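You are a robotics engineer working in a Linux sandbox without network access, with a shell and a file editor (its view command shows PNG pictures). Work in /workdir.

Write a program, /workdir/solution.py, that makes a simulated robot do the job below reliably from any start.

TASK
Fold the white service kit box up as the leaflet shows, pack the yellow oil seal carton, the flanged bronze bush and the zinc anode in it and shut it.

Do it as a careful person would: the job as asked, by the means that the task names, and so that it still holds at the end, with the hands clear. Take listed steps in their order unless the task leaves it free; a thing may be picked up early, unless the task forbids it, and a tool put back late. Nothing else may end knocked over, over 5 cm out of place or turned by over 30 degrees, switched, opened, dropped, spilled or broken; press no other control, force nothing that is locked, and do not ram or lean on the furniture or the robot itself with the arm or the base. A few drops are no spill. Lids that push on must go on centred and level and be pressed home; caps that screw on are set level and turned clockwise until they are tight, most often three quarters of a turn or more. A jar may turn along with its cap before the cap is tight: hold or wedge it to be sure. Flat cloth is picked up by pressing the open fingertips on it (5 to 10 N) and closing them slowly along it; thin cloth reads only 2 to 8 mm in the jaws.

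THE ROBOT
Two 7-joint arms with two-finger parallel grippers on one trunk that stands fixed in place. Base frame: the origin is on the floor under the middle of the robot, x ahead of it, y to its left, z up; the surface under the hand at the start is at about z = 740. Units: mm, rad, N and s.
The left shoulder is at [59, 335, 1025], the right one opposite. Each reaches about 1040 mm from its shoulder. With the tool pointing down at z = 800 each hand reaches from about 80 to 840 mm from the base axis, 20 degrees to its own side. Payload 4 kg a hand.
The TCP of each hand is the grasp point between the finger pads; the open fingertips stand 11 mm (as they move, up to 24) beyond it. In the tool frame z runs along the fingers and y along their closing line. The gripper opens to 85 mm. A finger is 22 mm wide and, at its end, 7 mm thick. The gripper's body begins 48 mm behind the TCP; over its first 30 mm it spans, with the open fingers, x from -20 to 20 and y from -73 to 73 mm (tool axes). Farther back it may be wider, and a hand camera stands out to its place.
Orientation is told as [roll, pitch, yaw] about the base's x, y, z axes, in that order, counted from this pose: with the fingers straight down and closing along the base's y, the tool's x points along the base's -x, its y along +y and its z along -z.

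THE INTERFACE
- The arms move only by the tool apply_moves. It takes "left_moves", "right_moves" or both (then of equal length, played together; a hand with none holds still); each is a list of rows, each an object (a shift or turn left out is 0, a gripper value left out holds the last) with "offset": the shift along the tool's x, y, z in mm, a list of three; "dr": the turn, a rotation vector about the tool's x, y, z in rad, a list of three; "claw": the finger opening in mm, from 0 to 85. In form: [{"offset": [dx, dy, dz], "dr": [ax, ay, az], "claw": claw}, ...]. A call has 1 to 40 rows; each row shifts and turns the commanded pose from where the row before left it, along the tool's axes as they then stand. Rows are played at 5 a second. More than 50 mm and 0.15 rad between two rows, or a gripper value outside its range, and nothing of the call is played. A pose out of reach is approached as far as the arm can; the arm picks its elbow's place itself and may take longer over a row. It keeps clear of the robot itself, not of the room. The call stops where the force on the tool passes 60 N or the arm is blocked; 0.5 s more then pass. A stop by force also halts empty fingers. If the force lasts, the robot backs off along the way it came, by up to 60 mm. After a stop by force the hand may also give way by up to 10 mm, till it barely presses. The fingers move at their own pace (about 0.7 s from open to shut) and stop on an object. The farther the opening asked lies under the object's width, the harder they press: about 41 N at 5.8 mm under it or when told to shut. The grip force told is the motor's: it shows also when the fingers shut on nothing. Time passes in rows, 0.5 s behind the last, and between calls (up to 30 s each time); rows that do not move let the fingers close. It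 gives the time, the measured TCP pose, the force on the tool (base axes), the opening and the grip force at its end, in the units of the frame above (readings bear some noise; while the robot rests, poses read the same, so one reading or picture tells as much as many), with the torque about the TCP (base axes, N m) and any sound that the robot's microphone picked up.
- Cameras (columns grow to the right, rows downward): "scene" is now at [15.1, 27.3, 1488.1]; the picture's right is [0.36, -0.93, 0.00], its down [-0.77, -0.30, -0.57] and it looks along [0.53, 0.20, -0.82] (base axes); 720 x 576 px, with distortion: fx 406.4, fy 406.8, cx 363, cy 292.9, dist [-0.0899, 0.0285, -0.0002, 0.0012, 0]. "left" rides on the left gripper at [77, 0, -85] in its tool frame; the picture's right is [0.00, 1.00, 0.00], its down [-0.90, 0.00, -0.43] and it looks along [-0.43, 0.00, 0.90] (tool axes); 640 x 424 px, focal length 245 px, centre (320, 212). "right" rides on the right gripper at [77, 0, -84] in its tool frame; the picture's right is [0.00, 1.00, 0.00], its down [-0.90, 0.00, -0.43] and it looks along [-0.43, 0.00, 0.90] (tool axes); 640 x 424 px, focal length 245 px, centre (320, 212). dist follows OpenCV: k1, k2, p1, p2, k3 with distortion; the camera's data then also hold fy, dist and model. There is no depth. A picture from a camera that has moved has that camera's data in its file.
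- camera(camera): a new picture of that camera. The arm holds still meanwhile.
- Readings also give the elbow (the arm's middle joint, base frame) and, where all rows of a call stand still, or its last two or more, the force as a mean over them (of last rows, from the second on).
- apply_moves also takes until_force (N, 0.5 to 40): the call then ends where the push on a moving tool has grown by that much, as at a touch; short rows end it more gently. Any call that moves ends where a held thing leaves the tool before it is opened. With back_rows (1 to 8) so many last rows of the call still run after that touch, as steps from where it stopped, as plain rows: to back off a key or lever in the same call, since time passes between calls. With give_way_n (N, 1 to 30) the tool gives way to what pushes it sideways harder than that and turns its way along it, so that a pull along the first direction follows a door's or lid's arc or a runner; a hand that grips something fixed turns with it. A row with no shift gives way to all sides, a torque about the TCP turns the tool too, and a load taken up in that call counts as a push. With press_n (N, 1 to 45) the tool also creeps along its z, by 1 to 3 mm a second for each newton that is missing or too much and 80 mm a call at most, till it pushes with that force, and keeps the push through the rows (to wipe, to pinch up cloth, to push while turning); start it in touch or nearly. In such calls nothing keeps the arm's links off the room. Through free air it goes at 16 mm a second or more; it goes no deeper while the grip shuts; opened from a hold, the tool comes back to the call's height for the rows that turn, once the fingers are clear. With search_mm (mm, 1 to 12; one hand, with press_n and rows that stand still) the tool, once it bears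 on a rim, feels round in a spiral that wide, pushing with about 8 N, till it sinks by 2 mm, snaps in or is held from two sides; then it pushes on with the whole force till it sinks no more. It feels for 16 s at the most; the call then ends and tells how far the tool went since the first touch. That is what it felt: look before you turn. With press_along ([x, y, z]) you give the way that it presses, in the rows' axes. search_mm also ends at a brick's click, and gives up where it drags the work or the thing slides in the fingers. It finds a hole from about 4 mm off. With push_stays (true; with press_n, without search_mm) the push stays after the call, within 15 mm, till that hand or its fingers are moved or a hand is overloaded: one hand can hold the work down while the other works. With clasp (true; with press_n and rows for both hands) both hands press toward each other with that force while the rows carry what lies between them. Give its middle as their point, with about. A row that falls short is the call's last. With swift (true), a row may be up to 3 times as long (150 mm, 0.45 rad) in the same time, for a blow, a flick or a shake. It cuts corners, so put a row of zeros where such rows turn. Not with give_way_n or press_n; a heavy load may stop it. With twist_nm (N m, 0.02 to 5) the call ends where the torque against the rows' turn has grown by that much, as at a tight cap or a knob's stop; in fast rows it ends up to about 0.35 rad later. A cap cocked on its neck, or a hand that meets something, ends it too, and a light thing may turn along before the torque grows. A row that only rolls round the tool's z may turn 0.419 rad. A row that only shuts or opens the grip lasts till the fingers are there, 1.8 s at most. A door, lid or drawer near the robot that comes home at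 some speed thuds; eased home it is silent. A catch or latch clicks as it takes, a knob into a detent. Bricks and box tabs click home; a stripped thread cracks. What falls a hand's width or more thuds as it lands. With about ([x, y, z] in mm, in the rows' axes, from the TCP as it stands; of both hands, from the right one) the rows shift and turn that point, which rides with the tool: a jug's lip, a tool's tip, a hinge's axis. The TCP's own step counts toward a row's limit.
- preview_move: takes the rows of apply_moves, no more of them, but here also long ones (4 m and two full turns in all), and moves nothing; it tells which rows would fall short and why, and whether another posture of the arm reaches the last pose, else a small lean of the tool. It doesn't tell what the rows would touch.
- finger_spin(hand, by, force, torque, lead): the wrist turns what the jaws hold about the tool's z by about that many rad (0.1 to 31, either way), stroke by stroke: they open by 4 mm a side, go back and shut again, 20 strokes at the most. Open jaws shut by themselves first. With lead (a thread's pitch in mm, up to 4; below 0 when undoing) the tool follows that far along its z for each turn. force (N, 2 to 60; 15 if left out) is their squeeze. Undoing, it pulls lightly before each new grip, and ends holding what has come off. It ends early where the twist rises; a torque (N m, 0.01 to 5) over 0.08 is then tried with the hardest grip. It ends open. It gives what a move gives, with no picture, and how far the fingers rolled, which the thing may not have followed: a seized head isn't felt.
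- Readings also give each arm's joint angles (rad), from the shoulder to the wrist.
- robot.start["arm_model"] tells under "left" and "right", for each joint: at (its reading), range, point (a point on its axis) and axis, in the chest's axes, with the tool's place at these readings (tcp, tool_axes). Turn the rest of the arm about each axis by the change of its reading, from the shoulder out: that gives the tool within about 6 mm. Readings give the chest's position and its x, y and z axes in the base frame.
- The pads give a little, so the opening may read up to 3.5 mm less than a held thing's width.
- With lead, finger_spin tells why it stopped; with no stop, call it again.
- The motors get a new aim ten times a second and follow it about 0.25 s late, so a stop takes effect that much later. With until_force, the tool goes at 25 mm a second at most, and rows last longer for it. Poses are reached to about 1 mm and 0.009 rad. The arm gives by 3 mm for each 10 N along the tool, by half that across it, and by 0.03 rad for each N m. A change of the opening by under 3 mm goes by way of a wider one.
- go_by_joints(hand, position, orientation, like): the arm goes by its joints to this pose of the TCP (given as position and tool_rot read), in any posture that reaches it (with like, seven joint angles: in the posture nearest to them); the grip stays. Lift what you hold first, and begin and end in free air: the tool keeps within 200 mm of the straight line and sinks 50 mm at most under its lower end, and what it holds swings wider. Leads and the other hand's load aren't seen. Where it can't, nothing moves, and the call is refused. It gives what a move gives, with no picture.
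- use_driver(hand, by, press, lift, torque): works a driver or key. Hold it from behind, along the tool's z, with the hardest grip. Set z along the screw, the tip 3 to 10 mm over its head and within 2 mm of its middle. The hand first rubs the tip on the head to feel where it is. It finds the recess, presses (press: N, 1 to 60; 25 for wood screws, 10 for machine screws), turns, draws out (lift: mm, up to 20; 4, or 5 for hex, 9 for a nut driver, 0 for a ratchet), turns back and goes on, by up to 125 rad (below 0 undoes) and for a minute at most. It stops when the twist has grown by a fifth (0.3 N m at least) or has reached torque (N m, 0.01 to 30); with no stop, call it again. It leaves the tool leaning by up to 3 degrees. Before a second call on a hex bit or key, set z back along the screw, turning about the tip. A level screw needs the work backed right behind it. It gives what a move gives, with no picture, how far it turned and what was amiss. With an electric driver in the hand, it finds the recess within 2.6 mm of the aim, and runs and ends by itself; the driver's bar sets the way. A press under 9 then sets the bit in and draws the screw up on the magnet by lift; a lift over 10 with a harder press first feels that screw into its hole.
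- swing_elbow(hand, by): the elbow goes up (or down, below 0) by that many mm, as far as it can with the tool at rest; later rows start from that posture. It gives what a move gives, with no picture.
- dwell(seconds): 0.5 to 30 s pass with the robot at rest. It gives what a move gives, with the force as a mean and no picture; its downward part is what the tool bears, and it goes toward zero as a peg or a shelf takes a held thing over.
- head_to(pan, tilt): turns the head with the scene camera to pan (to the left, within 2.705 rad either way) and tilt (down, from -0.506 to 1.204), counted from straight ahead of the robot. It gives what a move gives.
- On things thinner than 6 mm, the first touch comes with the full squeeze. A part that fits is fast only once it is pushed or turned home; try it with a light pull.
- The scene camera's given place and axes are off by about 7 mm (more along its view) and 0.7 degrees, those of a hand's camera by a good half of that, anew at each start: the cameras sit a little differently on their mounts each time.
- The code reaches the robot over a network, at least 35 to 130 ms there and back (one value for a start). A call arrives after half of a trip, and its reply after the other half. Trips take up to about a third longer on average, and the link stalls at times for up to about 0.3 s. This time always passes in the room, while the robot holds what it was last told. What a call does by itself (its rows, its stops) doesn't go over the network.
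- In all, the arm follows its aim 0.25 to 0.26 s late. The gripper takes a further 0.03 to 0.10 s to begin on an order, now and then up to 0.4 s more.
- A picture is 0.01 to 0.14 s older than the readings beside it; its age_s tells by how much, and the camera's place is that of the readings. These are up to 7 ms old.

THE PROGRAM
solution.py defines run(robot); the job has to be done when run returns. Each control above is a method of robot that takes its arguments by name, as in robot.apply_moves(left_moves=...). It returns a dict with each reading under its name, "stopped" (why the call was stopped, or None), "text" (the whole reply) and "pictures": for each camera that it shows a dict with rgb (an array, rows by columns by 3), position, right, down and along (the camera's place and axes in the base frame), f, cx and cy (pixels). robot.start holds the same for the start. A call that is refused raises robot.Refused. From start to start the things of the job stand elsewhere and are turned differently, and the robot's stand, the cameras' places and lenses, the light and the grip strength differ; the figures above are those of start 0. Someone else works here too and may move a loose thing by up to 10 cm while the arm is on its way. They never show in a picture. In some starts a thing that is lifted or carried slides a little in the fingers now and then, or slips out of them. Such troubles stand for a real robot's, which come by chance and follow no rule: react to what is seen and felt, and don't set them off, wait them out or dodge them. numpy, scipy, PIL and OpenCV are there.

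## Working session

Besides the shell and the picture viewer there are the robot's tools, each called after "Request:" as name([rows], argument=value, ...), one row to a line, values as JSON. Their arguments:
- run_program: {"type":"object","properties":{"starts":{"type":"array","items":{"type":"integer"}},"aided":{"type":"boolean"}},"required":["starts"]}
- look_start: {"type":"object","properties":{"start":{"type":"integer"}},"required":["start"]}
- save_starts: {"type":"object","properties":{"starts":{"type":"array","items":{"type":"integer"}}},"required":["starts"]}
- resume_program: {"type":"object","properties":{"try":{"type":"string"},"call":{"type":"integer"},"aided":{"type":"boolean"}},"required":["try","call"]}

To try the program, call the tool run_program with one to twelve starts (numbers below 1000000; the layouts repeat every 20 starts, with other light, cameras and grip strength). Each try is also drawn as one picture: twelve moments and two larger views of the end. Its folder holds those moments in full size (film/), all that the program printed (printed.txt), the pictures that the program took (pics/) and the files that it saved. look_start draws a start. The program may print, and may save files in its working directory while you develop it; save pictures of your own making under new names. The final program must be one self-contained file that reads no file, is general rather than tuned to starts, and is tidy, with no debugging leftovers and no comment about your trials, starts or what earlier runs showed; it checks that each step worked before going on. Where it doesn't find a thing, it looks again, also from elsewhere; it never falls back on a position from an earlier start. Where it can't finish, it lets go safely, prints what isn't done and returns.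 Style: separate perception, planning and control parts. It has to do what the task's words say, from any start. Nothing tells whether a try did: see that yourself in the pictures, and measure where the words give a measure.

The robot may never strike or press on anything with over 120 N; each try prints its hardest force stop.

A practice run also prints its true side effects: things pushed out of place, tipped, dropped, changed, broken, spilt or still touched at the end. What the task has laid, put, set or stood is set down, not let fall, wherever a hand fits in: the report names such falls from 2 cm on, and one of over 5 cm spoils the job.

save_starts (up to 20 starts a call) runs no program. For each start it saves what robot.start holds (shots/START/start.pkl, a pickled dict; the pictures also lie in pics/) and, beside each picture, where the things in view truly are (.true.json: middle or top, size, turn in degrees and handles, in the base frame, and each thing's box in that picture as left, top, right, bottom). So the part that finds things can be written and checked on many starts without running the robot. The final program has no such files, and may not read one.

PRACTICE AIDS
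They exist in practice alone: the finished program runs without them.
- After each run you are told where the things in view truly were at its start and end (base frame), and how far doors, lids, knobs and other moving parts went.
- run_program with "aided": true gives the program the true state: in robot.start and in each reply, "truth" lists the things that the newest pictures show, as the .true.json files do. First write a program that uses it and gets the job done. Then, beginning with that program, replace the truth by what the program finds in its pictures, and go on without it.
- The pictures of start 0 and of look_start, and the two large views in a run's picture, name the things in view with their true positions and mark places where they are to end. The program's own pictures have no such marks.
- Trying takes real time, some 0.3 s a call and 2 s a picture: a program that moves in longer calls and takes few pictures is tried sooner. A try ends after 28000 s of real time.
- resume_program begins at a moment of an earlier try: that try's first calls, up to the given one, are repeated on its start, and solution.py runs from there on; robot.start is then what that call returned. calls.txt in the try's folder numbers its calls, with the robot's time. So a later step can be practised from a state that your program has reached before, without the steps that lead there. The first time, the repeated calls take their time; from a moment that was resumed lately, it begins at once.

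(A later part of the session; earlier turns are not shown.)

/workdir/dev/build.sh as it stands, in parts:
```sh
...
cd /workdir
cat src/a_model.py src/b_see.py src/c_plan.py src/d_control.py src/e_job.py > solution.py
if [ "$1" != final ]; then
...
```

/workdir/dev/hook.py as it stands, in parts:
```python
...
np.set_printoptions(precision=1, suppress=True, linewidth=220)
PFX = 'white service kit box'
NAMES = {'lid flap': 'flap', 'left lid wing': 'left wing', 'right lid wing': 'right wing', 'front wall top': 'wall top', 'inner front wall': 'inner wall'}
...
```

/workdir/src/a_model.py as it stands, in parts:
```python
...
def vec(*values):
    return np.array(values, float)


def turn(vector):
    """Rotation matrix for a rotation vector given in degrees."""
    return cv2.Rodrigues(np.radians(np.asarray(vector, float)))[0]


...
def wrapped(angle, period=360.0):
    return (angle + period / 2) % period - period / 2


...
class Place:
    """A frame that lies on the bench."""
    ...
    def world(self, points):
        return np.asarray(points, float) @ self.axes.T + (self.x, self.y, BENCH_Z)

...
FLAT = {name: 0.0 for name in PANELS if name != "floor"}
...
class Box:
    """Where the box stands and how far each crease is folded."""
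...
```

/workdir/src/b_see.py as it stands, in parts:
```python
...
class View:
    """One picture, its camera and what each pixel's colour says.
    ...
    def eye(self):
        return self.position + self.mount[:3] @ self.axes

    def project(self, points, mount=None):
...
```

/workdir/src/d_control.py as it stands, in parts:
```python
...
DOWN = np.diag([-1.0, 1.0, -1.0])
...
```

```bash
cd /workdir; cat > dev/tr.sh <<'E'
#!/bin/bash
# tr.sh RUN from to  : trace between two step names (regex)
awk -v a="$2" -v b="$3" '/^==/{if(on&&$0~b)exit; if($0~a)on=1} on' /workdir/runs/$1*/trace.txt | sed 's/seen-true/st/' | cut -c1-230
E
chmod +x dev/tr.sh; dev/tr.sh 041_start2 slide "right ears"
```

```text
== slide the blank to a clear place
1 5s find_blank:1057 |l [381 480 301] e[1 0 1] P[1 1 1] w0 |r [377 -480 299] e[-3 0 -1] P[1 1 0] w0 box(497,185,66)
2 6s find_blank:1058 |l [381 480 301] e[0 0 0] P[0 0 0] w0 |r [378 -480 299] e[-1 0 0] P[1 0 0] w0 
3 0s find_blank:1059 scene 
4 15s drag_to:1072 |l [540 403 93] e[0 1 1] P[0 0 1] w0 |r [554 148 91] e[2 -1 -1] P[0 0 0] w0 
5 0s drag_to:1073 scene 
   st [12.  16.2 -0.2] 
6 17s drag_to:1075 |l [540 402 14] e[1 1 1] P[0 -1 0] w0 |r [553 149 17] e[2 0 3] P[1 0 -2] w0 
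7 18s drag_to:1076 |l [538 401 2] e[-1 -1 4] P[0 2 -6] w0 |r [553 148 3] e[1 -1 3] P[1 2 -8] w0 
8 24s drag_to:1077 |l [609 216 3] e[2 1 4] P[-3 -2 -8] w0 |r [369 145 3] e[4 4 4] P[-4 -2 -9] w0 box(401,172,41)
9 26s drag_to:1078 |l [606 215 17] e[-1 0 -1] P[0 0 0] w0 |r [365 140 16] e[0 -1 -3] P[0 0 0] w0 box(399,170,41)
10 27s drag_to:1079 |l [606 215 91] e[0 -1 -1] P[0 0 0] w0 |r [367 140 91] e[2 -1 -1] P[0 0 0] w0 
11 29s drag_to:1081 |l [40 216 129] e[0 1 -1] P[0 0 -1] w0 |r [39 -215 130] e[-1 0 0] P[1 0 0] w0 
12 0s drag_to:1082 scene 
   st [12.5 16.2 -0.2] 
13 32s drag_to:1072 |l [525 356 93] e[2 1 1] P[0 1 -1] w0 |r [429 119 92] e[1 -2 0] P[1 -1 -1] w0 
14 0s drag_to:1073 scene 
   st [11.6 15.7 -0.1] 
15 34s drag_to:1075 |l [525 356 13] e[3 1 0] P[1 -1 -1] w0 |r [426 121 12] e[-1 0 0] P[1 0 -1] w0 
16 35s drag_to:1076 |l [522 355 2] e[0 0 4] P[1 0 -6] w0 |r [427 121 2] e[0 1 4] P[2 3 -8] w0 
17 40s drag_to:1077 |l [605 217 3] e[-1 1 4] P[-1 -2 -6] w0 |r [366 146 2] e[1 5 4] P[0 -2 -6] w0 box(376,179,26)
18 41s drag_to:1078 |l [605 216 18] e[-2 1 1] P[0 0 -1] w0 |r [367 142 18] e[1 0 0] P[0 0 0] w0 
19 42s drag_to:1079 |l [606 214 93] e[-1 -1 1] P[0 0 -1] w0 |r [365 144 91] e[0 3 -1] P[0 1 0] w0 
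20 45s drag_to:1081 |l [40 215 128] e[0 0 -2] P[0 -1 0] w0 |r [38 -216 130] e[-2 -1 0] P[1 0 0] w0 
21 0s drag_to:1082 scene 
   st [14.2 15.8  0.5] 
22 48s drag_to:1072 |l [538 330 92] e[-2 0 0] P[0 0 -1] w0 |r [392 125 95] e[2 -1 3] P[0 0 -1] w0 
23 0s drag_to:1073 scene 
   st [11.8 15.   0.7] 
24 50s drag_to:1075 |l [538 331 12] e[0 1 0] P[0 0 0] w0 |r [388 126 14] e[0 0 1] P[0 0 0] w0 
25 51s drag_to:1076 |l [538 329 2] e[1 -1 4] P[2 0 -8] w0 |r [388 126 2] e[0 0 4] P[2 2 -10] w0 
26 54s drag_to:1077 |l [606 213 2] e[-1 -2 4] P[4 0 -8] w0 |r [362 143 2] e[-3 2 4] P[5 1 -10] w0 box(372,182,16)
27 55s drag_to:1078 |l [607 215 18] e[0 0 0] P[0 0 1] w0 |r [364 140 15] e[-1 -1 -2] P[0 0 0] w0 
28 57s drag_to:1079 |l [606 215 92] e[-1 0 0] P[0 1 0] w0 |r [366 139 89] e[1 -2 -3] P[0 0 1] w0 
29 60s drag_to:1081 |l [41 214 129] e[1 -1 -1] P[0 1 -1] w0 |r [41 -215 130] e[1 0 0] P[1 0 0] w0 
30 0s drag_to:1082 scene 
   st [14.9 16.   0.6] 
31 0s survey:1086 scene 
32 64s survey:1088 |l [50 130 150] e[0 0 0] P[-1 0 1] w0 |r [49 -129 149] e[-1 1 -1] P[-1 0 0] w0 
33 0s survey:1089 left 
34 0s survey:1089 right 
35 70s survey:1088 |l [50 19 151] e[0 -1 1] P[0 0 -1] w0 |r [41 -274 131] e[1 1 1] P[0 0 0] w0 
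36 0s survey:1089 left 
37 73s survey:1088 |l [40 276 129] e[0 1 -1] P[0 0 1] w0 |r [49 -21 151] e[-1 -1 1] P[1 -1 0] w0 
38 0s survey:1089 right 
39 77s survey:1092 |l [40 215 129] e[0 0 -1] P[0 -1 0] w0 |r [41 -214 129] e[0 1 -1] P[0 0 0] w0 
== fold up the right side
40 78s travel:1030 |l [-1 45 74] e[-1 0 2] P[0 0 0] w0 |r [0 -162 71] e[0 1 -1] P[0 -1 1] w0 
41 0s pin:1038 scene 
   st [ 0.2 -0.2  0.4] 
42 80s bear_down:1042 |l [1 44 11] e[1 -1 -1] P[-1 0 1] w0 
43 81s bear_down:1044 |l [2 43 2] e[2 0 10] P[3 -1 -29] w0 
44 82s bear_down:1044 |l [2 42 2] e[4 2 13] P[3 -6 -39] w0 
45 82s bear_down:1044 |l [2 42 2] e[6 0 12] P[-1 -5 -32] w0 
46 83s bear_down:1044 |l [2 42 2] e[5 0 13] P[-1 -4 -37] w0 
47 0s bear_down:1045 scene 
   st [-0.  -0.3  0.4] 
48 84s lift_edge:1106 |r [1 -159 12] e[0 1 0] P[0 0 0] w0 
49 86s lift_edge:1107 |r [0 -149 0] e[0 -10 1] P[3 15 -6] w0 
50 90s lift_edge:1109 |r [0 -129 35] e[0 -7 4] P[2 11 -11] w0 RS=58
51 91s lift_edge:1111 |r [-2 -163 44] e[-1 -1 0] P[-1 0 0] w0 RS=25
52 93s bend:1116 |r [0 -163 3] e[0 0 -1] P[0 0 0] w0 
53 97s bend:1117 |r [0 -82 22] e[0 -3 5] P[2 8 -8] w0 RBE=-8 RS=140 RFE=-8
54 104s bend:1118 |l [2 43 2] e[5 0 13] P[-1 -3 -36] w0 |r [0 -81 21] e[0 -2 4] P[1 6 -7] w0 RBE=-15 RS=142 RFE=-15
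55 106s bend:1120 |r [0 -162 73] e[0 1 1] P[0 1 1] w0 RBE=-0 RS=83 RFE=-0
56 0s fold:1130 scene 
57 0s fold:1130 right 
   st [ 0.1 -0.5  0.5] 
== fold up the left side
58 108s let_go:1050 |l [2 43 17] e[0 0 0] P[1 0 0] w0 
59 109s let_go:1050 |l [2 44 73] e[0 1 1] P[-1 0 0] w0 
60 110s travel:1030 |l [1 164 73] e[1 2 1] P[0 0 0] w0 |r [0 -46 74] e[0 -1 2] P[0 0 -1] w0 
61 0s pin:1038 scene 
   st [ 0.1 -0.3  0.5] 
62 112s bear_down:1042 |r [0 -43 13] e[1 2 1] P[1 -1 0] w0 
63 113s bear_down:1044 |r [2 -44 2] e[1 -1 10] P[4 6 -18] w0 
64 114s bear_down:1044 |r [2 -44 2] e[4 0 18] P[4 7 -31] w0 
65 114s bear_down:1044 |r [2 -44 2] e[7 2 20] P[0 5 -31] w0 
66 115s bear_down:1044 |r [2 -44 2] e[7 3 22] P[1 4 -35] w0 
67 0s bear_down:1045 scene 
   st [ 0.1 -0.1  0.5] 
68 116s lift_edge:1106 |l [-1 159 10] e[-1 -1 -2] P[0 0 1] w0 
69 118s lift_edge:1107 |l [-1 148 0] e[-1 9 1] P[-3 -20 -5] w0 
70 122s lift_edge:1109 |l [-1 127 37] e[-1 3 2] P[1 -8 -7] w0 LS=61
71 123s lift_edge:1111 |l [0 161 43] e[0 -1 0] P[-1 0 0] w0 LS=27
72 124s bend:1116 |l [1 162 5] e[1 -1 1] P[0 -1 -1] w0 
73 129s bend:1117 |l [-1 82 21] e[-1 3 4] P[0 -7 -10] w0 LBE=-10 LS=140 LFE=-10
74 135s bend:1118 |l [-1 81 20] e[-1 2 3] P[0 -5 -7] w0 |r [2 -45 2] e[7 2 22] P[1 6 -35] w0 LBE=-21 LS=144 LFE=-21
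75 138s bend:1120 |l [-2 163 73] e[-2 0 1] P[0 0 0] w0 LBE=-7 LS=84 LFE=-7
76 0s fold:1130 scene 
77 0s fold:1130 left 
   st [ 0.1 -0.1  0.7] 
== fold in the left ears
78 140s pin:1035 |l [98 137 71] e[2 -1 -1] P[-1 0 0] w0 
79 141s fold_ears:1141 |l [97 140 9] e[1 2 0] P[-1 0 0] w0 
80 148s fold_ears:1142 |l [31 77 9] e[0 1 0] P[0 0 -1] w0 LBE=159 LS=78
81 150s fold_ears:1143 |l [93 77 71] e[2 -1 -1] P[0 0 0] w0 LBE=90
82 152s pin:1035 |l [-63 128 74] e[33 -11 2] P[0 1 0] w0 left hand out of reach, approached as far as the arm can: row 5 (row 5: joint 4 at its end (1 is at the should 
83 153s fold_ears:1141 |l [-65 129 74] e[31 -10 65] P[0 0 -1] w0 left hand out of reach, approached as far as the arm can: row 1 (row 1: joint 4 at its end (1 is at the should 
84 154s fold_ears:1142 |l [-65 129 73] e[-33 55 64] P[0 0 0] w0 left hand out of reach, approached as far as the arm can: row 1 (row 1: joint 4 at its end (1 is at the should 
85 156s fold_ears:1143 |l [-78 68 9] e[14 -11 -62] P[-1 0 1] w0 left hand out of reach, approached as far as the arm can: row 7 (row 7: joint 4 at its end (1 is at the should 
86 158s fold_ears:1145 |l [-1 140 31] e[-1 0 0] P[0 0 0] w0 LS=75
87 160s fold_ears:1146 |l [0 115 31] e[0 5 -1] P[-2 -10 0] w0 LS=92
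88 161s fold_ears:1147 |l [-1 139 70] e[-1 -1 -2] P[0 0 0] w0 LS=84
89 0s fold_ears:1148 scene 
90 0s fold_ears:1148 left 
   st [ 0.  -0.7  0.8] 
```

```bash
cd /workdir; dev/tr.sh 041_start4 "in the flap" "pack the oil"; dev/tr.sh 041_start4 "shut the" xxx
```

```text
== fold in the flap
199 349s let_go:1050 |r [171 -46 17] e[-2 0 0] P[0 0 0] w0 
200 350s let_go:1050 |r [174 -45 74] e[1 0 2] P[-1 -1 0] w0 
201 354s travel:1030 |l [281 14 72] e[-2 -1 0] P[0 -1 0] w0 |r [164 -20 73] e[-1 0 1] P[0 0 0] w0 
202 0s pin:1038 scene 
   st [-2.4 -1.2 -0.2] 
203 356s bear_down:1042 |r [164 -19 16] e[-1 1 1] P[0 0 1] w0 
204 357s bear_down:1044 |r [168 -19 7] e[0 1 13] P[6 1 -14] w0 box(476,149,1)
205 358s bear_down:1044 |r [171 -18 7] e[2 3 24] P[10 5 -28] w0 box(478,150,1)
206 359s bear_down:1044 |r [171 -18 7] e[5 6 29] P[7 2 -32] w0 
207 359s bear_down:1044 |r [171 -18 7] e[5 8 32] P[7 0 -35] w0 
208 0s bear_down:1045 scene 
   st [-2.5 -1.4 -0.1] 
209 361s lift_edge:1106 |l [281 15 13] e[1 0 1] P[1 0 0] w0 
210 363s lift_edge:1107 |l [270 18 4] e[14 3 5] P[-20 -1 1] w0 flap=6 box(475,147,2)
211 366s lift_edge:1109 |l [251 18 32] e[8 3 8] P[-10 -1 -8] w0 flap=65
212 368s lift_edge:1111 |l [284 17 34] e[1 2 -1] P[0 0 0] w0 flap=30
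213 369s bend:1116 |l [284 14 3] e[0 -1 -1] P[0 0 0] w0 
214 374s bend:1117 |l [227 15 26] e[2 0 0] P[-5 1 1] w0 flap=111
215 380s bend:1118 |l [227 15 27] e[2 1 1] P[-4 1 0] w0 |r [165 -19 7] e[3 8 32] P[9 0 -35] w0 
216 383s bend:1120 |l [285 16 71] e[2 1 -1] P[-1 0 0] w0 flap=64
217 0s fold:1130 scene 
218 0s fold:1130 left 
   st [-2.  -0.9 -0.5] 
== raise the lid
219 386s let_go:1050 |r [166 -21 20] e[-1 0 -1] P[0 0 -1] w0 
220 387s let_go:1050 |r [165 -20 73] e[-2 0 1] P[1 -1 0] w0 
221 396s travel:1029 |l [40 215 131] e[0 0 1] P[0 1 0] w0 |r [41 -215 130] e[1 0 0] P[0 0 0] w0 
222 397s travel:1029 |l [41 214 130] e[1 -1 0] P[-1 0 0] w0 |r [41 -216 130] e[1 -1 0] P[0 0 0] w0 
223 399s travel:1030 |l [236 20 75] e[4 0 1] P[-1 0 0] w45 |r [-24 -25 71] e[-4 0 -1] P[0 0 0] w0 
224 0s pin:1038 scene 
   st [-1.3  0.3  0.2] 
225 401s bear_down:1042 |r [-20 -28 14] e[0 -3 0] P[0 0 0] w0 
226 402s bear_down:1044 |r [-19 -27 5] e[1 -2 6] P[2 4 -12] w0 
227 402s bear_down:1044 |r [-19 -27 5] e[2 1 12] P[1 3 -19] w0 
228 403s bear_down:1044 |r [-19 -27 5] e[3 3 14] P[0 1 -22] w0 
229 0s bear_down:1045 scene 
   st [-2.4  1.2 -0.7] 
230 407s raise_lid:1187 |l [226 20 16] e[1 0 1] P[-8 0 -1] w2 flap=90
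231 412s raise_lid:1188 |l [82 20 170] e[-3 0 -2] P[-2 0 3] w2 BW=73 lid=11 flap=40
232 416s raise_lid:1189 |l [82 19 170] e[-3 -1 -2] P[-2 -1 3] w2 |r [-20 -29 4] e[2 3 14] P[0 2 -23] w0 
233 419s raise_lid:1190 |l [173 20 129] e[-1 0 2] P[-5 1 -4] w2 BW=42 lid=6 flap=59
234 420s raise_lid:1191 |l [156 19 173] e[-4 -1 -2] P[0 0 1] w45 BW=36 lid=4
235 421s let_go:1050 |r [-19 -28 20] e[1 1 0] P[1 1 -1] w0 
236 422s let_go:1050 |r [-18 -29 73] e[1 0 1] P[0 0 0] w0 
237 424s raise_lid:1193 |l [39 217 202] e[-1 2 2] P[0 1 0] w0 |r [43 -216 131] e[3 -1 1] P[0 0 0] w0 
238 0s raise_lid:1194 scene 
   st [-2.1 -2.  -0.6] 
== shut the box
272 469s shut:1222 |r [42 -216 133] e[2 -1 3] P[0 1 0] w0 
273 0s shut:1223 scene 
   st [-1.8 -1.9 -0.1] 
274 471s shut:1227 |l [178 14 217] e[2 -1 2] P[0 0 0] w70 |r [-61 -67 71] e[-1 3 -1] P[0 1 0] w0 
275 0s shut:1228 scene 
   st [-1.7 -0.8 -0.1] 
276 473s shut:1229 |l [177 15 79] e[2 0 -2] P[0 0 -1] w71 |r [-59 -71 58] e[1 -1 0] P[0 0 0] w0 
277 474s shut:1230 |r [-60 -71 46] e[1 -2 2] P[0 2 -8] w0 
278 474s shut:1230 |r [-60 -71 46] e[1 0 6] P[0 0 -14] w0 
279 475s shut:1230 |r [-60 -71 46] e[1 0 8] P[1 1 -15] w0 
280 480s shut:1231 |l [-34 17 130] e[-5 2 1] P[-2 0 -1] w71 BW=91 RBE=90 lid=36
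281 481s shut:1233 |r [-61 -72 60] e[-1 0 0] P[0 0 0] w0 
282 486s shut:1234 |r [90 -150 110] e[0 0 0] P[0 0 0] w0 
283 488s shut:1235 |l [-62 13 87] e[1 -3 -2] P[-1 0 -1] w71 lid=65
284 0s shut:1237 scene 
   st [-0.7 -3.5 -0.2] USING TRUTH
285 490s shut:1238 |r [96 -34 81] e[1 -44 59] P[0 0 -1] w0 right hand out of reach, approached as far as the arm can: row 4 (row 4: joint 4 at its end (1 is at the shoul 
286 492s shut:1239 |r [80 8 21] e[2 -2 -1] P[1 0 -1] w0 
287 494s shut:1240 |l [-51 14 88] e[1 -1 0] P[-1 1 0] w46 
288 498s shut:1242 |l [-25 15 59] e[1 0 2] P[3 0 -4] w47 |r [75 9 22] e[2 -1 0] P[-3 1 0] w0 BW=86 lid=78 flap=112 box(449,193,13)
289 498s shut:1243 |l [-29 14 58] e[3 -1 1] P[-1 0 -3] w47 |r [77 11 23] e[-1 1 1] P[0 0 0] w0 BW=90 lid=75
290 499s shut:1246 |l [-32 15 60] e[0 0 -36] P[1 0 -2] w60 |r [83 10 22] e[-20 0 0] P[-1 0 0] w0 right hand out of reach, approached as far as the arm can: row 1 (row 1: joint 4 at its end (1 is at the shoul BW=86 flap=80
291 501s shut:1248 |l [-34 11 73] e[2 11 -27] P[7 -2 -17] w16 |r [86 9 31] e[-14 209 -89] P[-4 0 1] w0 right hand out of reach, approached as far as the arm can: row 1 (row 1: joint 4 at its end (1 is at the shoul lid=78 box(458,1
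292 0s shut:1249 scene 
293 0s shut:1249 left BW=89 flap=68
   st [-1.8 -2.9 -0.9] 
294 502s shut:1250 |l [-37 13 71] e[-2 13 6] P[0 0 -1] w0 stopped in row 1 (left hand): the held thing left the tool; the commanded pose is now the measured one flap=65
295 503s shut:1250 |l [-38 -1 65] e[0 -1 0] P[0 -1 0] w0 |r [77 14 31] e[0 0 -1] P[-1 0 0] w0 
296 505s shut:1253 |l [-38 0 50] e[0 0 4] P[0 3 -9] w0 lid=88 flap=12
297 506s shut:1253 |l [-38 0 48] e[0 0 6] P[1 3 -12] w0 flap=1
298 506s shut:1253 |l [-38 0 47] e[0 0 7] P[1 0 -16] w0 flap=-10
299 508s shut:1253 |l [-38 0 45] e[0 0 6] P[2 0 -15] w0 lid=91 flap=-32
300 512s shut:1258 |l [-37 0 44] e[0 0 5] P[0 0 -13] w0 |r [78 14 31] e[0 0 0] P[-4 -1 0] w0 flap=-38
301 514s shut:1259 |l [-39 2 79] e[-1 2 -1] P[0 -1 0] w0 lid=75 flap=-6 box(456,195,13)
302 516s shut:1260 |l [37 215 131] e[-3 0 1] P[0 0 1] w0 |r [40 -215 129] e[0 0 -1] P[0 0 0] w0 BW=51 RBE=88 lid=54 box(450,190,10)
303 522s shut:1261 |l [37 215 131] e[-1 0 0] P[0 0 -1] w0 |r [40 -215 129] e[0 0 0] P[0 -1 1] w0 
304 0s shut:1262 scene 
305 0s shut:1262 left 
306 0s shut:1262 right 
   st [-1.9 -1.8  0.1] 
```

```bash
cd /workdir; cat > dev/lg.py <<'E'
import sys,glob,pickle
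src=''.join(open(f'/workdir/src/{n}.py').read() for n in ('a_model','b_see','c_plan','d_control','e_job'))
exec(src)
np.set_printoptions(precision=1,suppress=True,linewidth=220)
PFX='white service kit box'
def load(run): return pickle.load(open(sorted(glob.glob(f'/workdir/runs/{run}*'))[-1]+'/log.pkl','rb'))
def pic(e):
    p=dict(e['picture']); p['rgb']=cv2.imdecode(p['rgb'],1); return p
def tplace(e):
    b=e['T'][PFX]; return Place(b['centre'][0],b['centre'][1],wrapped(b['yaw']+90))
def tbox(e): return Box(tplace(e),{**FLAT,**e['now']})
def mkview(e,mounts=None): return View(e['camera'],pic(e),(mounts or e['mounts'])[e['camera']].copy(),e['limbs'])
def sheet(ims,cols=3,name='o'):
    H=max(i.shape[0] for i in ims); W=max(i.shape[1] for i in ims); cols=min(cols,len(ims))
    out=np.zeros((H*((len(ims)+cols-1)//cols),W*cols,3),np.uint8)
    for k,i in enumerate(ims): out[k//cols*H:k//cols*H+i.shape[0],k%cols*W:k%cols*W+i.shape[1]]=i
    cv2.imwrite(f'/workdir/pics/{name}.png',out[:,:,::-1])
def crop(e,scale=1.5,size=(300,300),label=None,im=None):
    im=pic(e)['rgb'] if im is None else im
    if e['camera']=='scene':
        x,y=mkview(e).project(tplace(e).world(vec(50,0,20))).astype(int); w,h=size
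        x0,y0=max(0,x-w//2),max(0,y-h//2); im=cv2.resize(im[y0:y0+h,x0:x0+w],None,fx=scale,fy=scale,interpolation=cv2.INTER_CUBIC)
    im=np.ascontiguousarray(im); cv2.putText(im,label or f"{e['n']} {e['camera']}",(3,14),0,0.5,(255,255,0),1); return im
E
python3 - <<'E'
exec(open('/workdir/dev/lg.py').read())
L=load('041_start4')
for e in L[282:292]:
    print(e['n'],e['T'][PFX]['centre'],e['T'][PFX]['yaw'],e['box'][0],e['right_position'],e['right_joint angles'] if 'right_joint angles' in e else '') if e['call']!='camera' else print(e['n'],e['T'][PFX]['centre'])
print(L[284]['text'][:700])
E
```

```text
283 [451.0, 194.0, 741.0] -77.0 {'x': np.float64(450.30272412571355), 'y': np.float64(193.22477508873268), 'yaw': np.float64(12.869509371480685)} [579.3, 60.1, 872.0] [0.279, 1.206, -0.766, 0.614, 0.281, 1.548, -0.485]
284 [451.0, 194.0, 741.0]
285 [451.0, 194.0, 741.0] -77.0 {'x': 451.0, 'y': 194.0, 'yaw': 13.0} [559.9, 175.7, 842.5] [0.607, 1.442, -0.709, 0.019, 0.274, 1.765, -0.508]
286 [451.0, 194.0, 741.0] -77.0 {'x': 451.0, 'y': 194.0, 'yaw': 13.0} [534.5, 213.3, 783.0] [0.632, 1.477, -0.712, 0.162, 0.281, 1.588, -0.559]
287 [451.0, 194.0, 741.0] -76.0 {'x': 451.0, 'y': 194.0, 'yaw': 13.0} [534.4, 213.5, 783.1] [0.632, 1.475, -0.712, 0.162, 0.281, 1.587, -0.559]
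288 [449.0, 193.0, 741.0] -77.0 {'x': 451.0, 'y': 194.0, 'yaw': 13.0} [529.2, 213.2, 784.4] [0.606, 1.435, -0.712, 0.281, 0.281, 1.518, -0.585]
289 [449.0, 193.0, 741.0] -77.0 {'x': 451.0, 'y': 194.0, 'yaw': 13.0} [531.4, 215.0, 784.8] [0.625, 1.459, -0.712, 0.204, 0.278, 1.564, -0.569]
290 [449.0, 193.0, 741.0] -77.0 {'x': 451.0, 'y': 194.0, 'yaw': 13.0} [537.1, 215.2, 784.3] [0.672, 1.52, -0.707, 0.019, 0.279, 1.667, -0.536]
291 [458.0, 195.0, 741.0] -77.0 {'x': 451.0, 'y': 194.0, 'yaw': 13.0} [540.0, 215.5, 793.4] [0.668, 1.506, -0.705, 0.024, 0.276, 1.665, -0.536]
292 [458.0, 195.0, 741.0]
t: 489.8
left_position: [386.9, 191.6, 843.3]
left_tool_rot: [-0.004, 0.004, -1.34]
left_force: [0.7, -0.3, 2.2]
left_wrist_torque: [0.01, -0.04, 0.03]
left_gripper_width: 70.7
left_grasp_force: 1.2
left_joint angles: [0.75, 0.447, 0.468, 2.108, -0.321, 0.66, -1.868]
left_elbow: [201.0, 208.7, 1401.7]
right_position: [559.9, 175.7, 842.5]
right_tool_rot: [-0.354, -0.26, -2.915]
right_force: [0.0, 0.4, 0.6]
right_wrist_torque: [-0.07, -0.07, 0.0]
right_gripper_width: 0.0
right_grasp_force: 30.2
right_joint angles: [0.607, 1.442, -0.709, 0.019, 0.274, 1.765, -0.508]
right_elbow: [403.8, -98.3, 1083.8]
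right hand out of reach, approached as far as the arm can: row 4 (row 4: joint 4 at its end (
```

View /workdir/runs/041_start8/film.png

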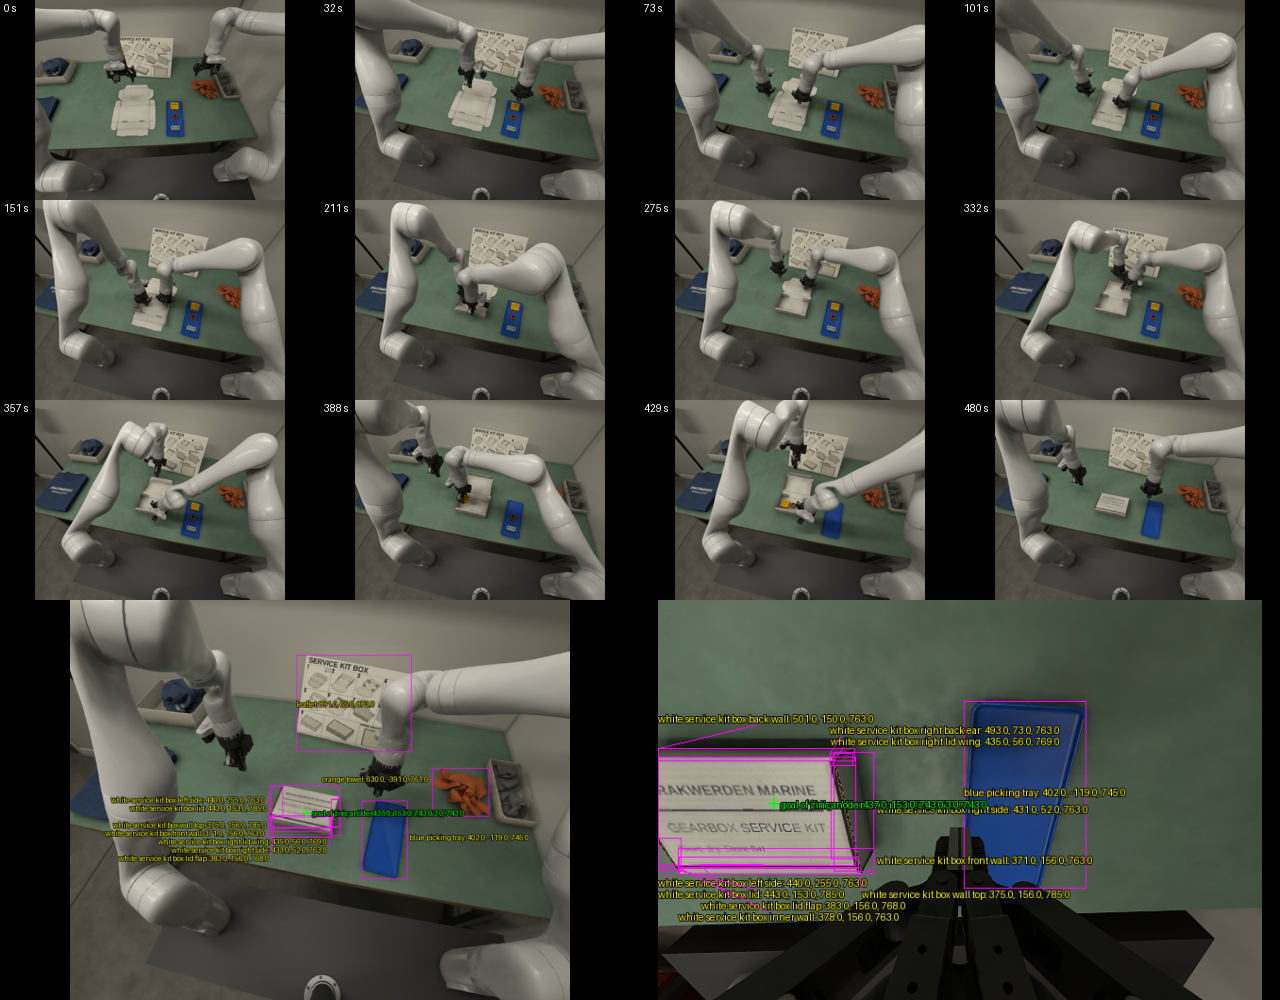

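```bash
cd /workdir; dev/tr.sh 041_start4 "pack the oil" "pack the zinc"; grep -h "box(" runs/041_start*/trace.txt | sed 's/|.*box(/box(/' | cut -c1-80 | tr '\n' ';'; echo; dev/tr.sh 041_start8 "roll the front" "right wing"
```

```text
== pack the oil seal carton
239 428s pack:1202 |r [227 -289 118] e[0 2 -1] P[0 0 -1] w72 
240 0s pack:1203 right 
241 429s pack:1204 |r [227 -292 6] e[0 -1 -3] P[0 0 0] w72 
242 430s pack:1205 |r [226 -290 8] e[-1 1 -1] P[1 1 1] w53 
243 434s pack:1211 |r [1 57 70] e[-1 0 1] P[0 0 0] w53 box(452,193,13)
244 0s pack:1212 scene 
   st [-1.3 -2.5 -0.3] 
245 0s pack:1213 right 
246 435s pack:1214 |r [3 58 13] e[1 1 -1] P[0 -1 0] w53 
247 437s pack:1215 |r [3 57 6] e[1 0 4] P[0 0 -1] w53 stopped in row 4 (right hand): the force on the tool changed by as much as was asked; the commanded pose now l 
248 439s pack:1217 |r [3 57 94] e[0 0 0] P[1 -1 1] w63 
249 0s pack:1218 right 
== pack the bronze bush
250 442s pack:1202 |r [106 -347 123] e[1 1 4] P[1 -1 -1] w58 
251 0s pack:1203 right 
252 443s pack:1204 |r [103 -346 10] e[-3 2 1] P[0 0 -1] w58 
253 444s pack:1205 |r [104 -348 8] e[-2 0 -1] P[1 0 -1] w32 
254 447s pack:1211 |r [5 -2 66] e[3 -4 -3] P[1 0 0] w32 
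255 0s pack:1212 scene 
   st [-1.2 -1.9 -0.4] 
256 0s pack:1213 right 
257 449s pack:1214 |r [-1 4 15] e[-3 2 1] P[0 0 0] w32 
258 451s pack:1215 |r [3 2 7] e[1 0 5] P[0 1 0] w32 stopped in row 5 (right hand): the force on the tool changed by as much as was asked; the commanded pose now l 
259 453s pack:1217 |r [1 2 93] e[-2 0 1] P[0 0 1] w40 
260 0s pack:1218 right 
1 5s find_blank:1057 box(497,185,66);8 24s drag_to:1077 box(401,172,41);9 26s drag_to:1078 box(399,170,41);17 40s drag_to:1077 box(376,179,26);26 54s drag_to:1077 box(372,182,16);106 197s fold_ears:1145 box(374,181,16);135 242s roll_front:1169 box(372,181,16);196 338s bear_down:1044 box(375,182,16);202 344s lift_edge:1107 box(374,180,17);203 347s lift_edge:1109 box(373,178,17);217 382s bear_down:1042 box(370,177,17);227 404s let_go:1050 box(368,175,17);238 420s pack:1214 box(366,175,17);240 423s pack:1217 box(361,174,18);275 479s shut:1235 box(359,173,19);279 484s shut:1240 box(354,173,21);280 488s shut:1242 box(358,173,19);284 495s shut:1248 box(353,154,20);287 497s shut:1250 box(397,151,20);288 499s shut:1253 box(403,152,20);1 5s find_blank:1057 box(551,108,4);8 22s drag_to:1077 box(501,133,4);17 35s drag_to:1077 box(485,142,2);18 36s drag_to:1078 box(482,143,2);26 48s drag_to:1077 box(477,146,2);123 219s lift_front:1157 box(477,148,1);153 265s let_go:1050 box(474,147,1);204 357s bear_down:1044 box(476,149,1);205 358s bear_down:1044 box(478,150,1);210 363s lift_edge:1107 box(475,147,2);243 434s pack:1211 box(452,193,13);288 498s shut:1242 box(449,193,13);291 501s shut:1248 box(458,195,13);301 514s shut:1259 box(456,195,13);302 516s shut:1260 box(450,190,10);1 5s find_blank:1057 box(449,151,-1);8 19s drag_to:1077 box(434,154,-3);158 272s bear_down:1044 box(436,154,-4);178 309s bear_down:1044 box(439,155,-4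);184 315s lift_edge:1107 box(437,154,-3);
== roll the front wall over and lock it
94 172s let_go:1050 |l [0 42 16] e[0 -1 -2] P[-1 -1 0] w0 
95 173s let_go:1050 |l [-1 43 72] e[0 0 0] P[-1 0 0] w0 
96 176s travel:1030 |l [-20 30 72] e[0 0 0] P[0 -1 1] w0 |r [-141 -115 74] e[-1 1 2] P[-1 1 0] w0 
97 0s pin:1038 scene 
   st [1.5 1.6 0.2] 
98 178s bear_down:1042 |l [-20 30 14] e[0 0 0] P[1 0 0] w0 
99 179s bear_down:1044 |l [-20 29 5] e[0 2 10] P[5 -4 -27] w0 
100 180s bear_down:1044 |l [-20 29 5] e[3 2 14] P[2 -3 -32] w0 
101 181s bear_down:1044 |l [-20 29 5] e[5 2 16] P[2 -6 -35] w0 
102 0s bear_down:1045 scene 
   st [1.1 1.5 0.2] 
103 182s lift_front:1154 |r [-142 -116 8] e[-2 1 -2] P[1 0 0] w0 
104 184s lift_front:1155 |r [-139 -108 0] e[1 -9 1] P[-1 15 -8] w0 
105 187s lift_front:1157 |r [-119 -106 51] e[-2 -9 -4] P[2 11 0] w0 FW=43 WT=4 IW=2
106 190s lift_front:1158 |r [-176 -20 4] e[0 0 1] P[1 0 0] w0 FW=15 WT=1
107 191s let_go:1050 |l [-19 28 19] e[0 -2 0] P[0 1 0] w0 
108 192s let_go:1050 |l [-19 30 25] e[1 0 0] P[0 0 -1] w0 
109 193s lift_front:1160 |l [28 35 25] e[0 0 0] P[0 -1 0] w0 
110 0s lift_front:1161 scene 
   st [2.5 2.8 1.1] 
111 194s bear_down:1042 |l [29 36 15] e[1 1 1] P[-1 1 1] w0 
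112 195s bear_down:1044 |l [27 35 5] e[1 0 9] P[3 -3 -21] w0 
113 196s bear_down:1044 |l [27 35 5] e[5 -2 14] P[0 2 -29] w0 
114 197s bear_down:1044 |l [27 35 4] e[8 -1 16] P[-4 0 -32] w0 
115 0s bear_down:1045 scene 
   st [1.7 1.6 0.6] 
116 201s roll_front:1167 |r [-74 -20 71] e[1 0 0] P[2 -1 0] w0 FW=89 WT=7 IW=6
117 206s roll_front:1168 |r [-33 -21 60] e[0 -1 3] P[1 0 -4] w0 FW=91 LFE=99 RFE=97 WT=60 IW=9
118 211s roll_front:1169 |r [-49 -19 25] e[5 1 15] P[-1 0 -3] w38 stopped in row 25 (right hand): the held thing left the tool; the commanded pose is now the measured one LS=91 RS=91 LFE=93 RFE=93 WT=98 IW=24
119 214s roll_front:1169 |l [28 37 5] e[8 0 16] P[-3 -3 -33] w0 |r [-55 -18 13] e[-1 2 4] P[1 0 -7] w24 IW=54
120 216s roll_front:1170 |r [-58 -18 13] e[2 2 4] P[-2 -2 -5] w20 FW=88 LFE=90 RFE=90 WT=89 IW=72
121 219s roll_front:1174 |r [-63 -18 13] e[-3 2 4] P[3 -2 -6] w9 WT=73 IW=108
122 220s roll_front:1175 |r [-63 -18 13] e[-2 2 14] P[7 6 -23] w9 
123 223s roll_front:1178 |r [-61 -20 9] e[0 0 -1] P[1 0 0] w30 LS=88 RS=88 WT=77 IW=102
124 225s roll_front:1179 |r [-60 -21 72] e[0 -1 0] P[0 0 0] w0 
125 227s roll_front:1180 |r [-59 -19 46] e[2 1 11] P[1 5 -17] w0 heard: click, click FW=91 WT=82 IW=97
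126 228s roll_front:1180 |r [-59 -19 45] e[2 4 16] P[1 4 -24] w0 WT=89 IW=90
127 229s roll_front:1180 |r [-59 -19 45] e[2 7 19] P[1 1 -30] w0 
128 230s roll_front:1181 |r [-59 -19 60] e[0 0 0] P[0 0 0] w0 
129 231s roll_front:1181 |r [-58 -19 73] e[0 0 1] P[-1 -1 0] w0 
130 0s roll_front:1182 scene 
131 0s roll_front:1182 right 
132 0s roll_front:1182 left 
   st [0.  0.2 0.2] 
```

```bash
cd /workdir; cat > dev/fitc.py <<'E'
exec(open('/workdir/dev/lg.py').read())
from scipy.optimize import nnls
def jac(model,q):
    R=np.eye(3); t=np.zeros(3); pts=[]; ax=[]
    for p,a,q0,qq in zip(model['point'],model['axis'],model['at'],q):
        p=R@np.array(p)+t; a=R@np.array(a); pts.append(p); ax.append(a)
        T=turn(np.degrees(qq-q0)*a); R=T@R; t=T@(t-p)+p
    tcp=R@np.array(model['tcp'])+t
    return np.cross(ax,tcp-np.array(pts)).T, np.array(ax).T
A=[];B=[];free=[];A2=[];B2=[]
for run in sys.argv[1:]:
    L=load(run); st=pickle.load(open(f"/workdir/shots/{int(run.split('start')[1])%20}/start.pkl",'rb'))
    for e in L:
        if e['call']!='apply_moves' or e['stopped'] or 'out of reach' in e['text']: continue
        for h in e['hands']:
            F=np.array(e[h+'_force']); d=np.array(e[h+'_position'])-e['aim'][h][0]
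            Rm=Rotation.from_euler('xyz',e[h+'_tool_rot']).as_matrix()@DOWN
            dr=Rotation.from_matrix(Rm@e['aim'][h][1].T).as_rotvec()
            if np.linalg.norm(F)<2.5: free.append(np.r_[d,dr*1000]); continue
            if np.linalg.norm(F)<8: continue
            J,W=jac(st['arm_model'][h],e[h+'_joint angles']); M=np.array(e[h+'_wrist_torque'])*1000
            tau=J.T@F+W.T@M
            A.append(np.c_[J*(J.T@F)*1e-6,Rm*(Rm.T@F)]); B.append(d); A2.append(W*tau*1e-6); B2.append(dr)
A=np.array(A);B=np.array(B); print(len(A),'free rms',np.std(free,0),np.mean(free,0))
for cols in (range(7),range(10)):
    a=A[:,:,list(cols)].reshape(-1,len(cols)); k,_=nnls(a,B.ravel()); r=(a@k-B.ravel()).reshape(-1,3); print(k.round(3).tolist(),r.std(0),np.abs(r).max(0))
print('raw',B.std(0),'rot',np.std(B2,0)*1000,np.abs(B2).max(0)*1000)
E
python3 dev/fitc.py 041_start8 041_start2 041_start4
```

```text
189 free rms [1.2 1.  1.2 2.8 2.6 2.8] [-0.  -0.  -0.   0.  -0.  -0.1]
[1.418, 2.088, 1.03, 0.0, 0.0, 4.952, 0.0] [1.7 1.6 2.6] [4.8 3.7 8.9]
[0.964, 1.159, 1.064, 0.785, 0.206, 1.558, 0.0, 0.185, 0.181, 0.277] [1.1 1.  1.2] [3.7 3.6 4. ]
raw [3.2 4.2 8. ] rot [10.3  9.2  3.8] [26.5 36.9 12.6]
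```

```bash
cd /workdir; python3 - <<'E'
exec(open('/workdir/dev/lg.py').read())
L=load('041_start8'); C=[e for e in L if e['call']=='camera']
for e in C: print(e['n'],e['camera'],e['where'][-1].split(':')[0],end='; ')
sel=[e for e in C if e['camera']=='scene' and e['where'][-1].split(':')[0] in ('fold','fold_ears','roll_front','raise_lid','shut','lift_front')]
sheet([crop(e,1.6,(220,240)) for e in sel],5)
E
```

```text
3 scene find_blank; 5 scene drag_to; 12 scene drag_to; 13 scene survey; 15 left survey; 16 right survey; 18 left survey; 20 right survey; 23 scene pin; 28 scene bear_down; 37 scene fold; 38 right fold; 42 scene pin; 48 scene bear_down; 57 scene fold; 58 left fold; 70 scene fold_ears; 71 left fold_ears; 75 scene pin; 81 scene bear_down; 92 scene fold_ears; 93 right fold_ears; 97 scene pin; 102 scene bear_down; 110 scene lift_front; 115 scene bear_down; 130 scene roll_front; 131 right roll_front; 132 left roll_front; 136 scene pin; 142 scene bear_down; 151 scene fold; 152 right fold; 156 scene pin; 162 scene bear_down; 171 scene fold; 172 left fold; 176 scene pin; 182 scene bear_down; 191 scene fold; 192 left fold; 198 scene pin; 203 scene bear_down; 212 scene raise_lid; 214 right pack; 218 scene pack; 219 right pack; 223 right pack; 225 right pack; 229 scene pack; 230 right pack; 234 right pack; 236 right pack; 240 scene pack; 241 right pack; 245 right pack; 247 scene shut; 249 scene shut; 258 scene shut; 266 scene shut; 267 left shut; 274 scene shut; 275 left shut; 276 right shut; 
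```

View /workdir/pics/o.png

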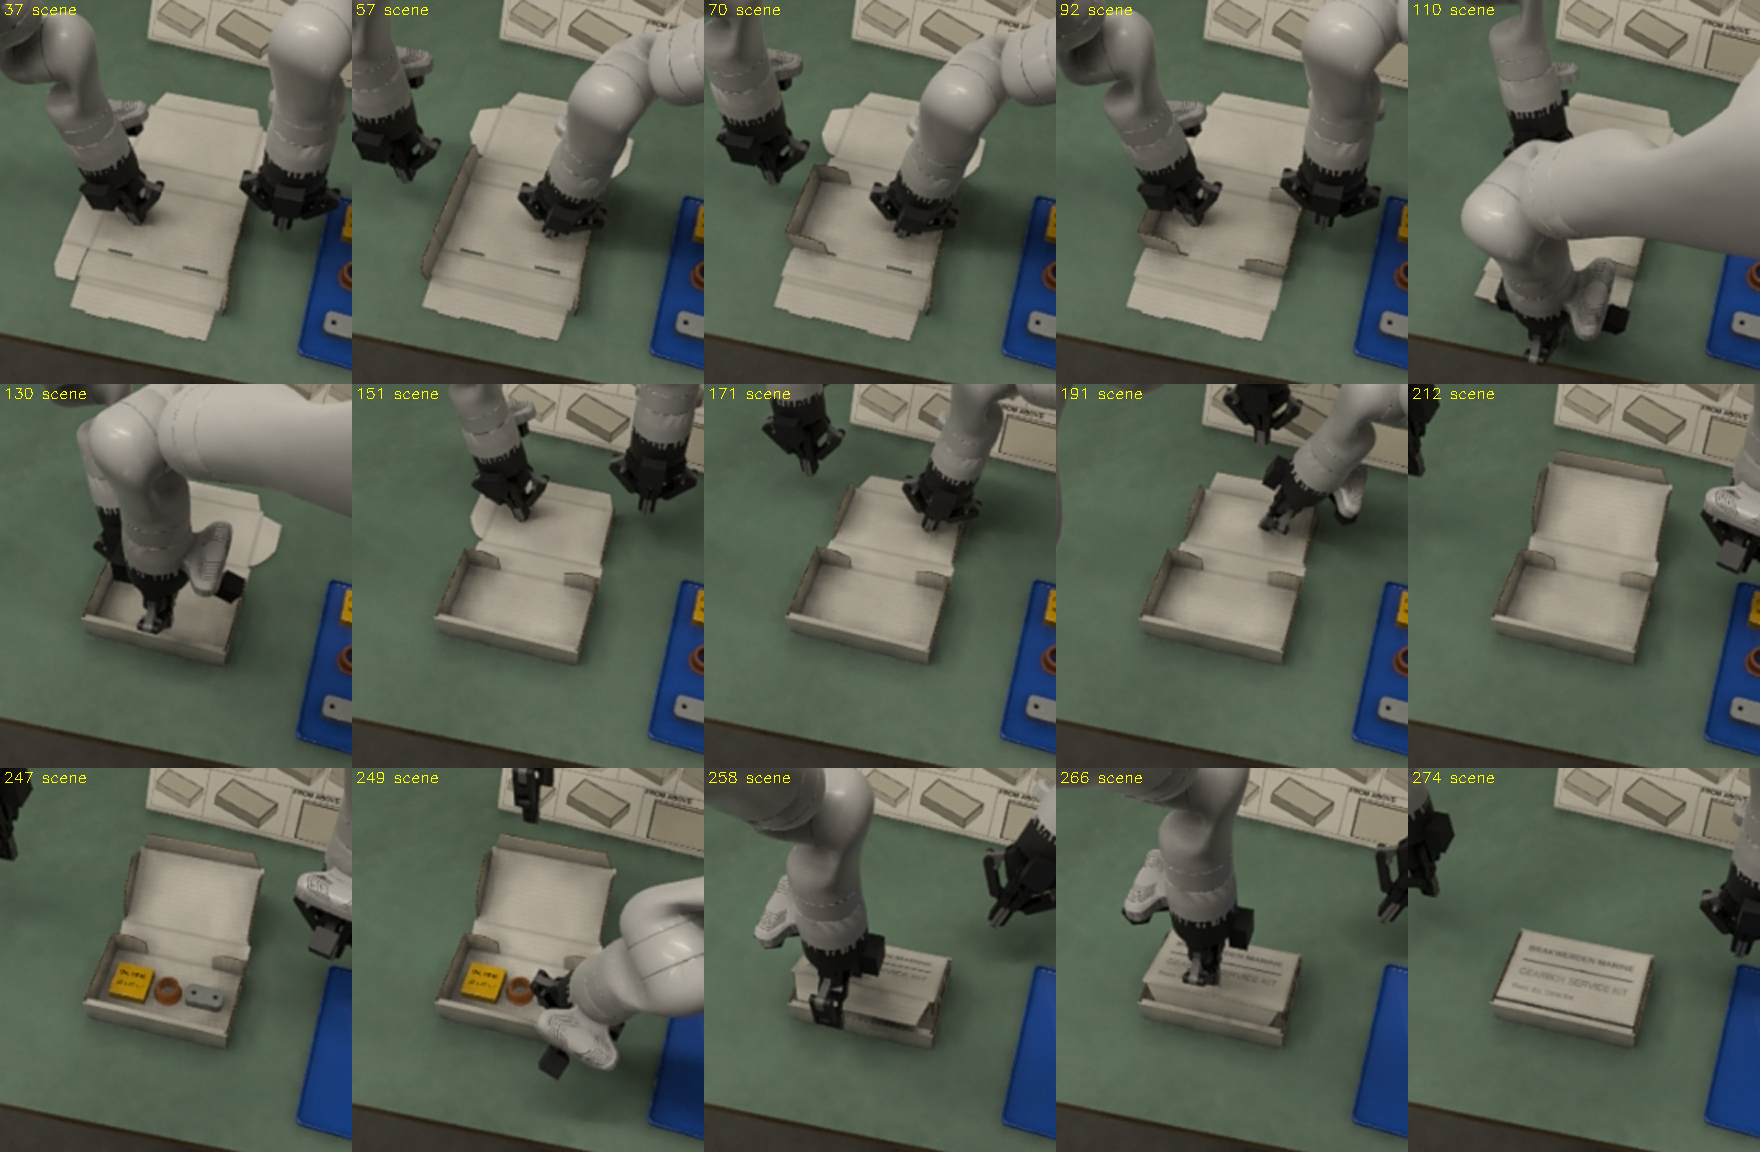

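```bash
cd /workdir; python3 - <<'E'
exec(open('/workdir/dev/lg.py').read())
L=load('041_start8')
sel=[L[n-1] for n in (15,18,38,71,131,132,152,192,214,225,236,267)]
sheet([cv2.resize(crop(e),None,fx=0.8,fy=0.8,interpolation=cv2.INTER_AREA) for e in sel],3)
E
```

```text
(no output)
```

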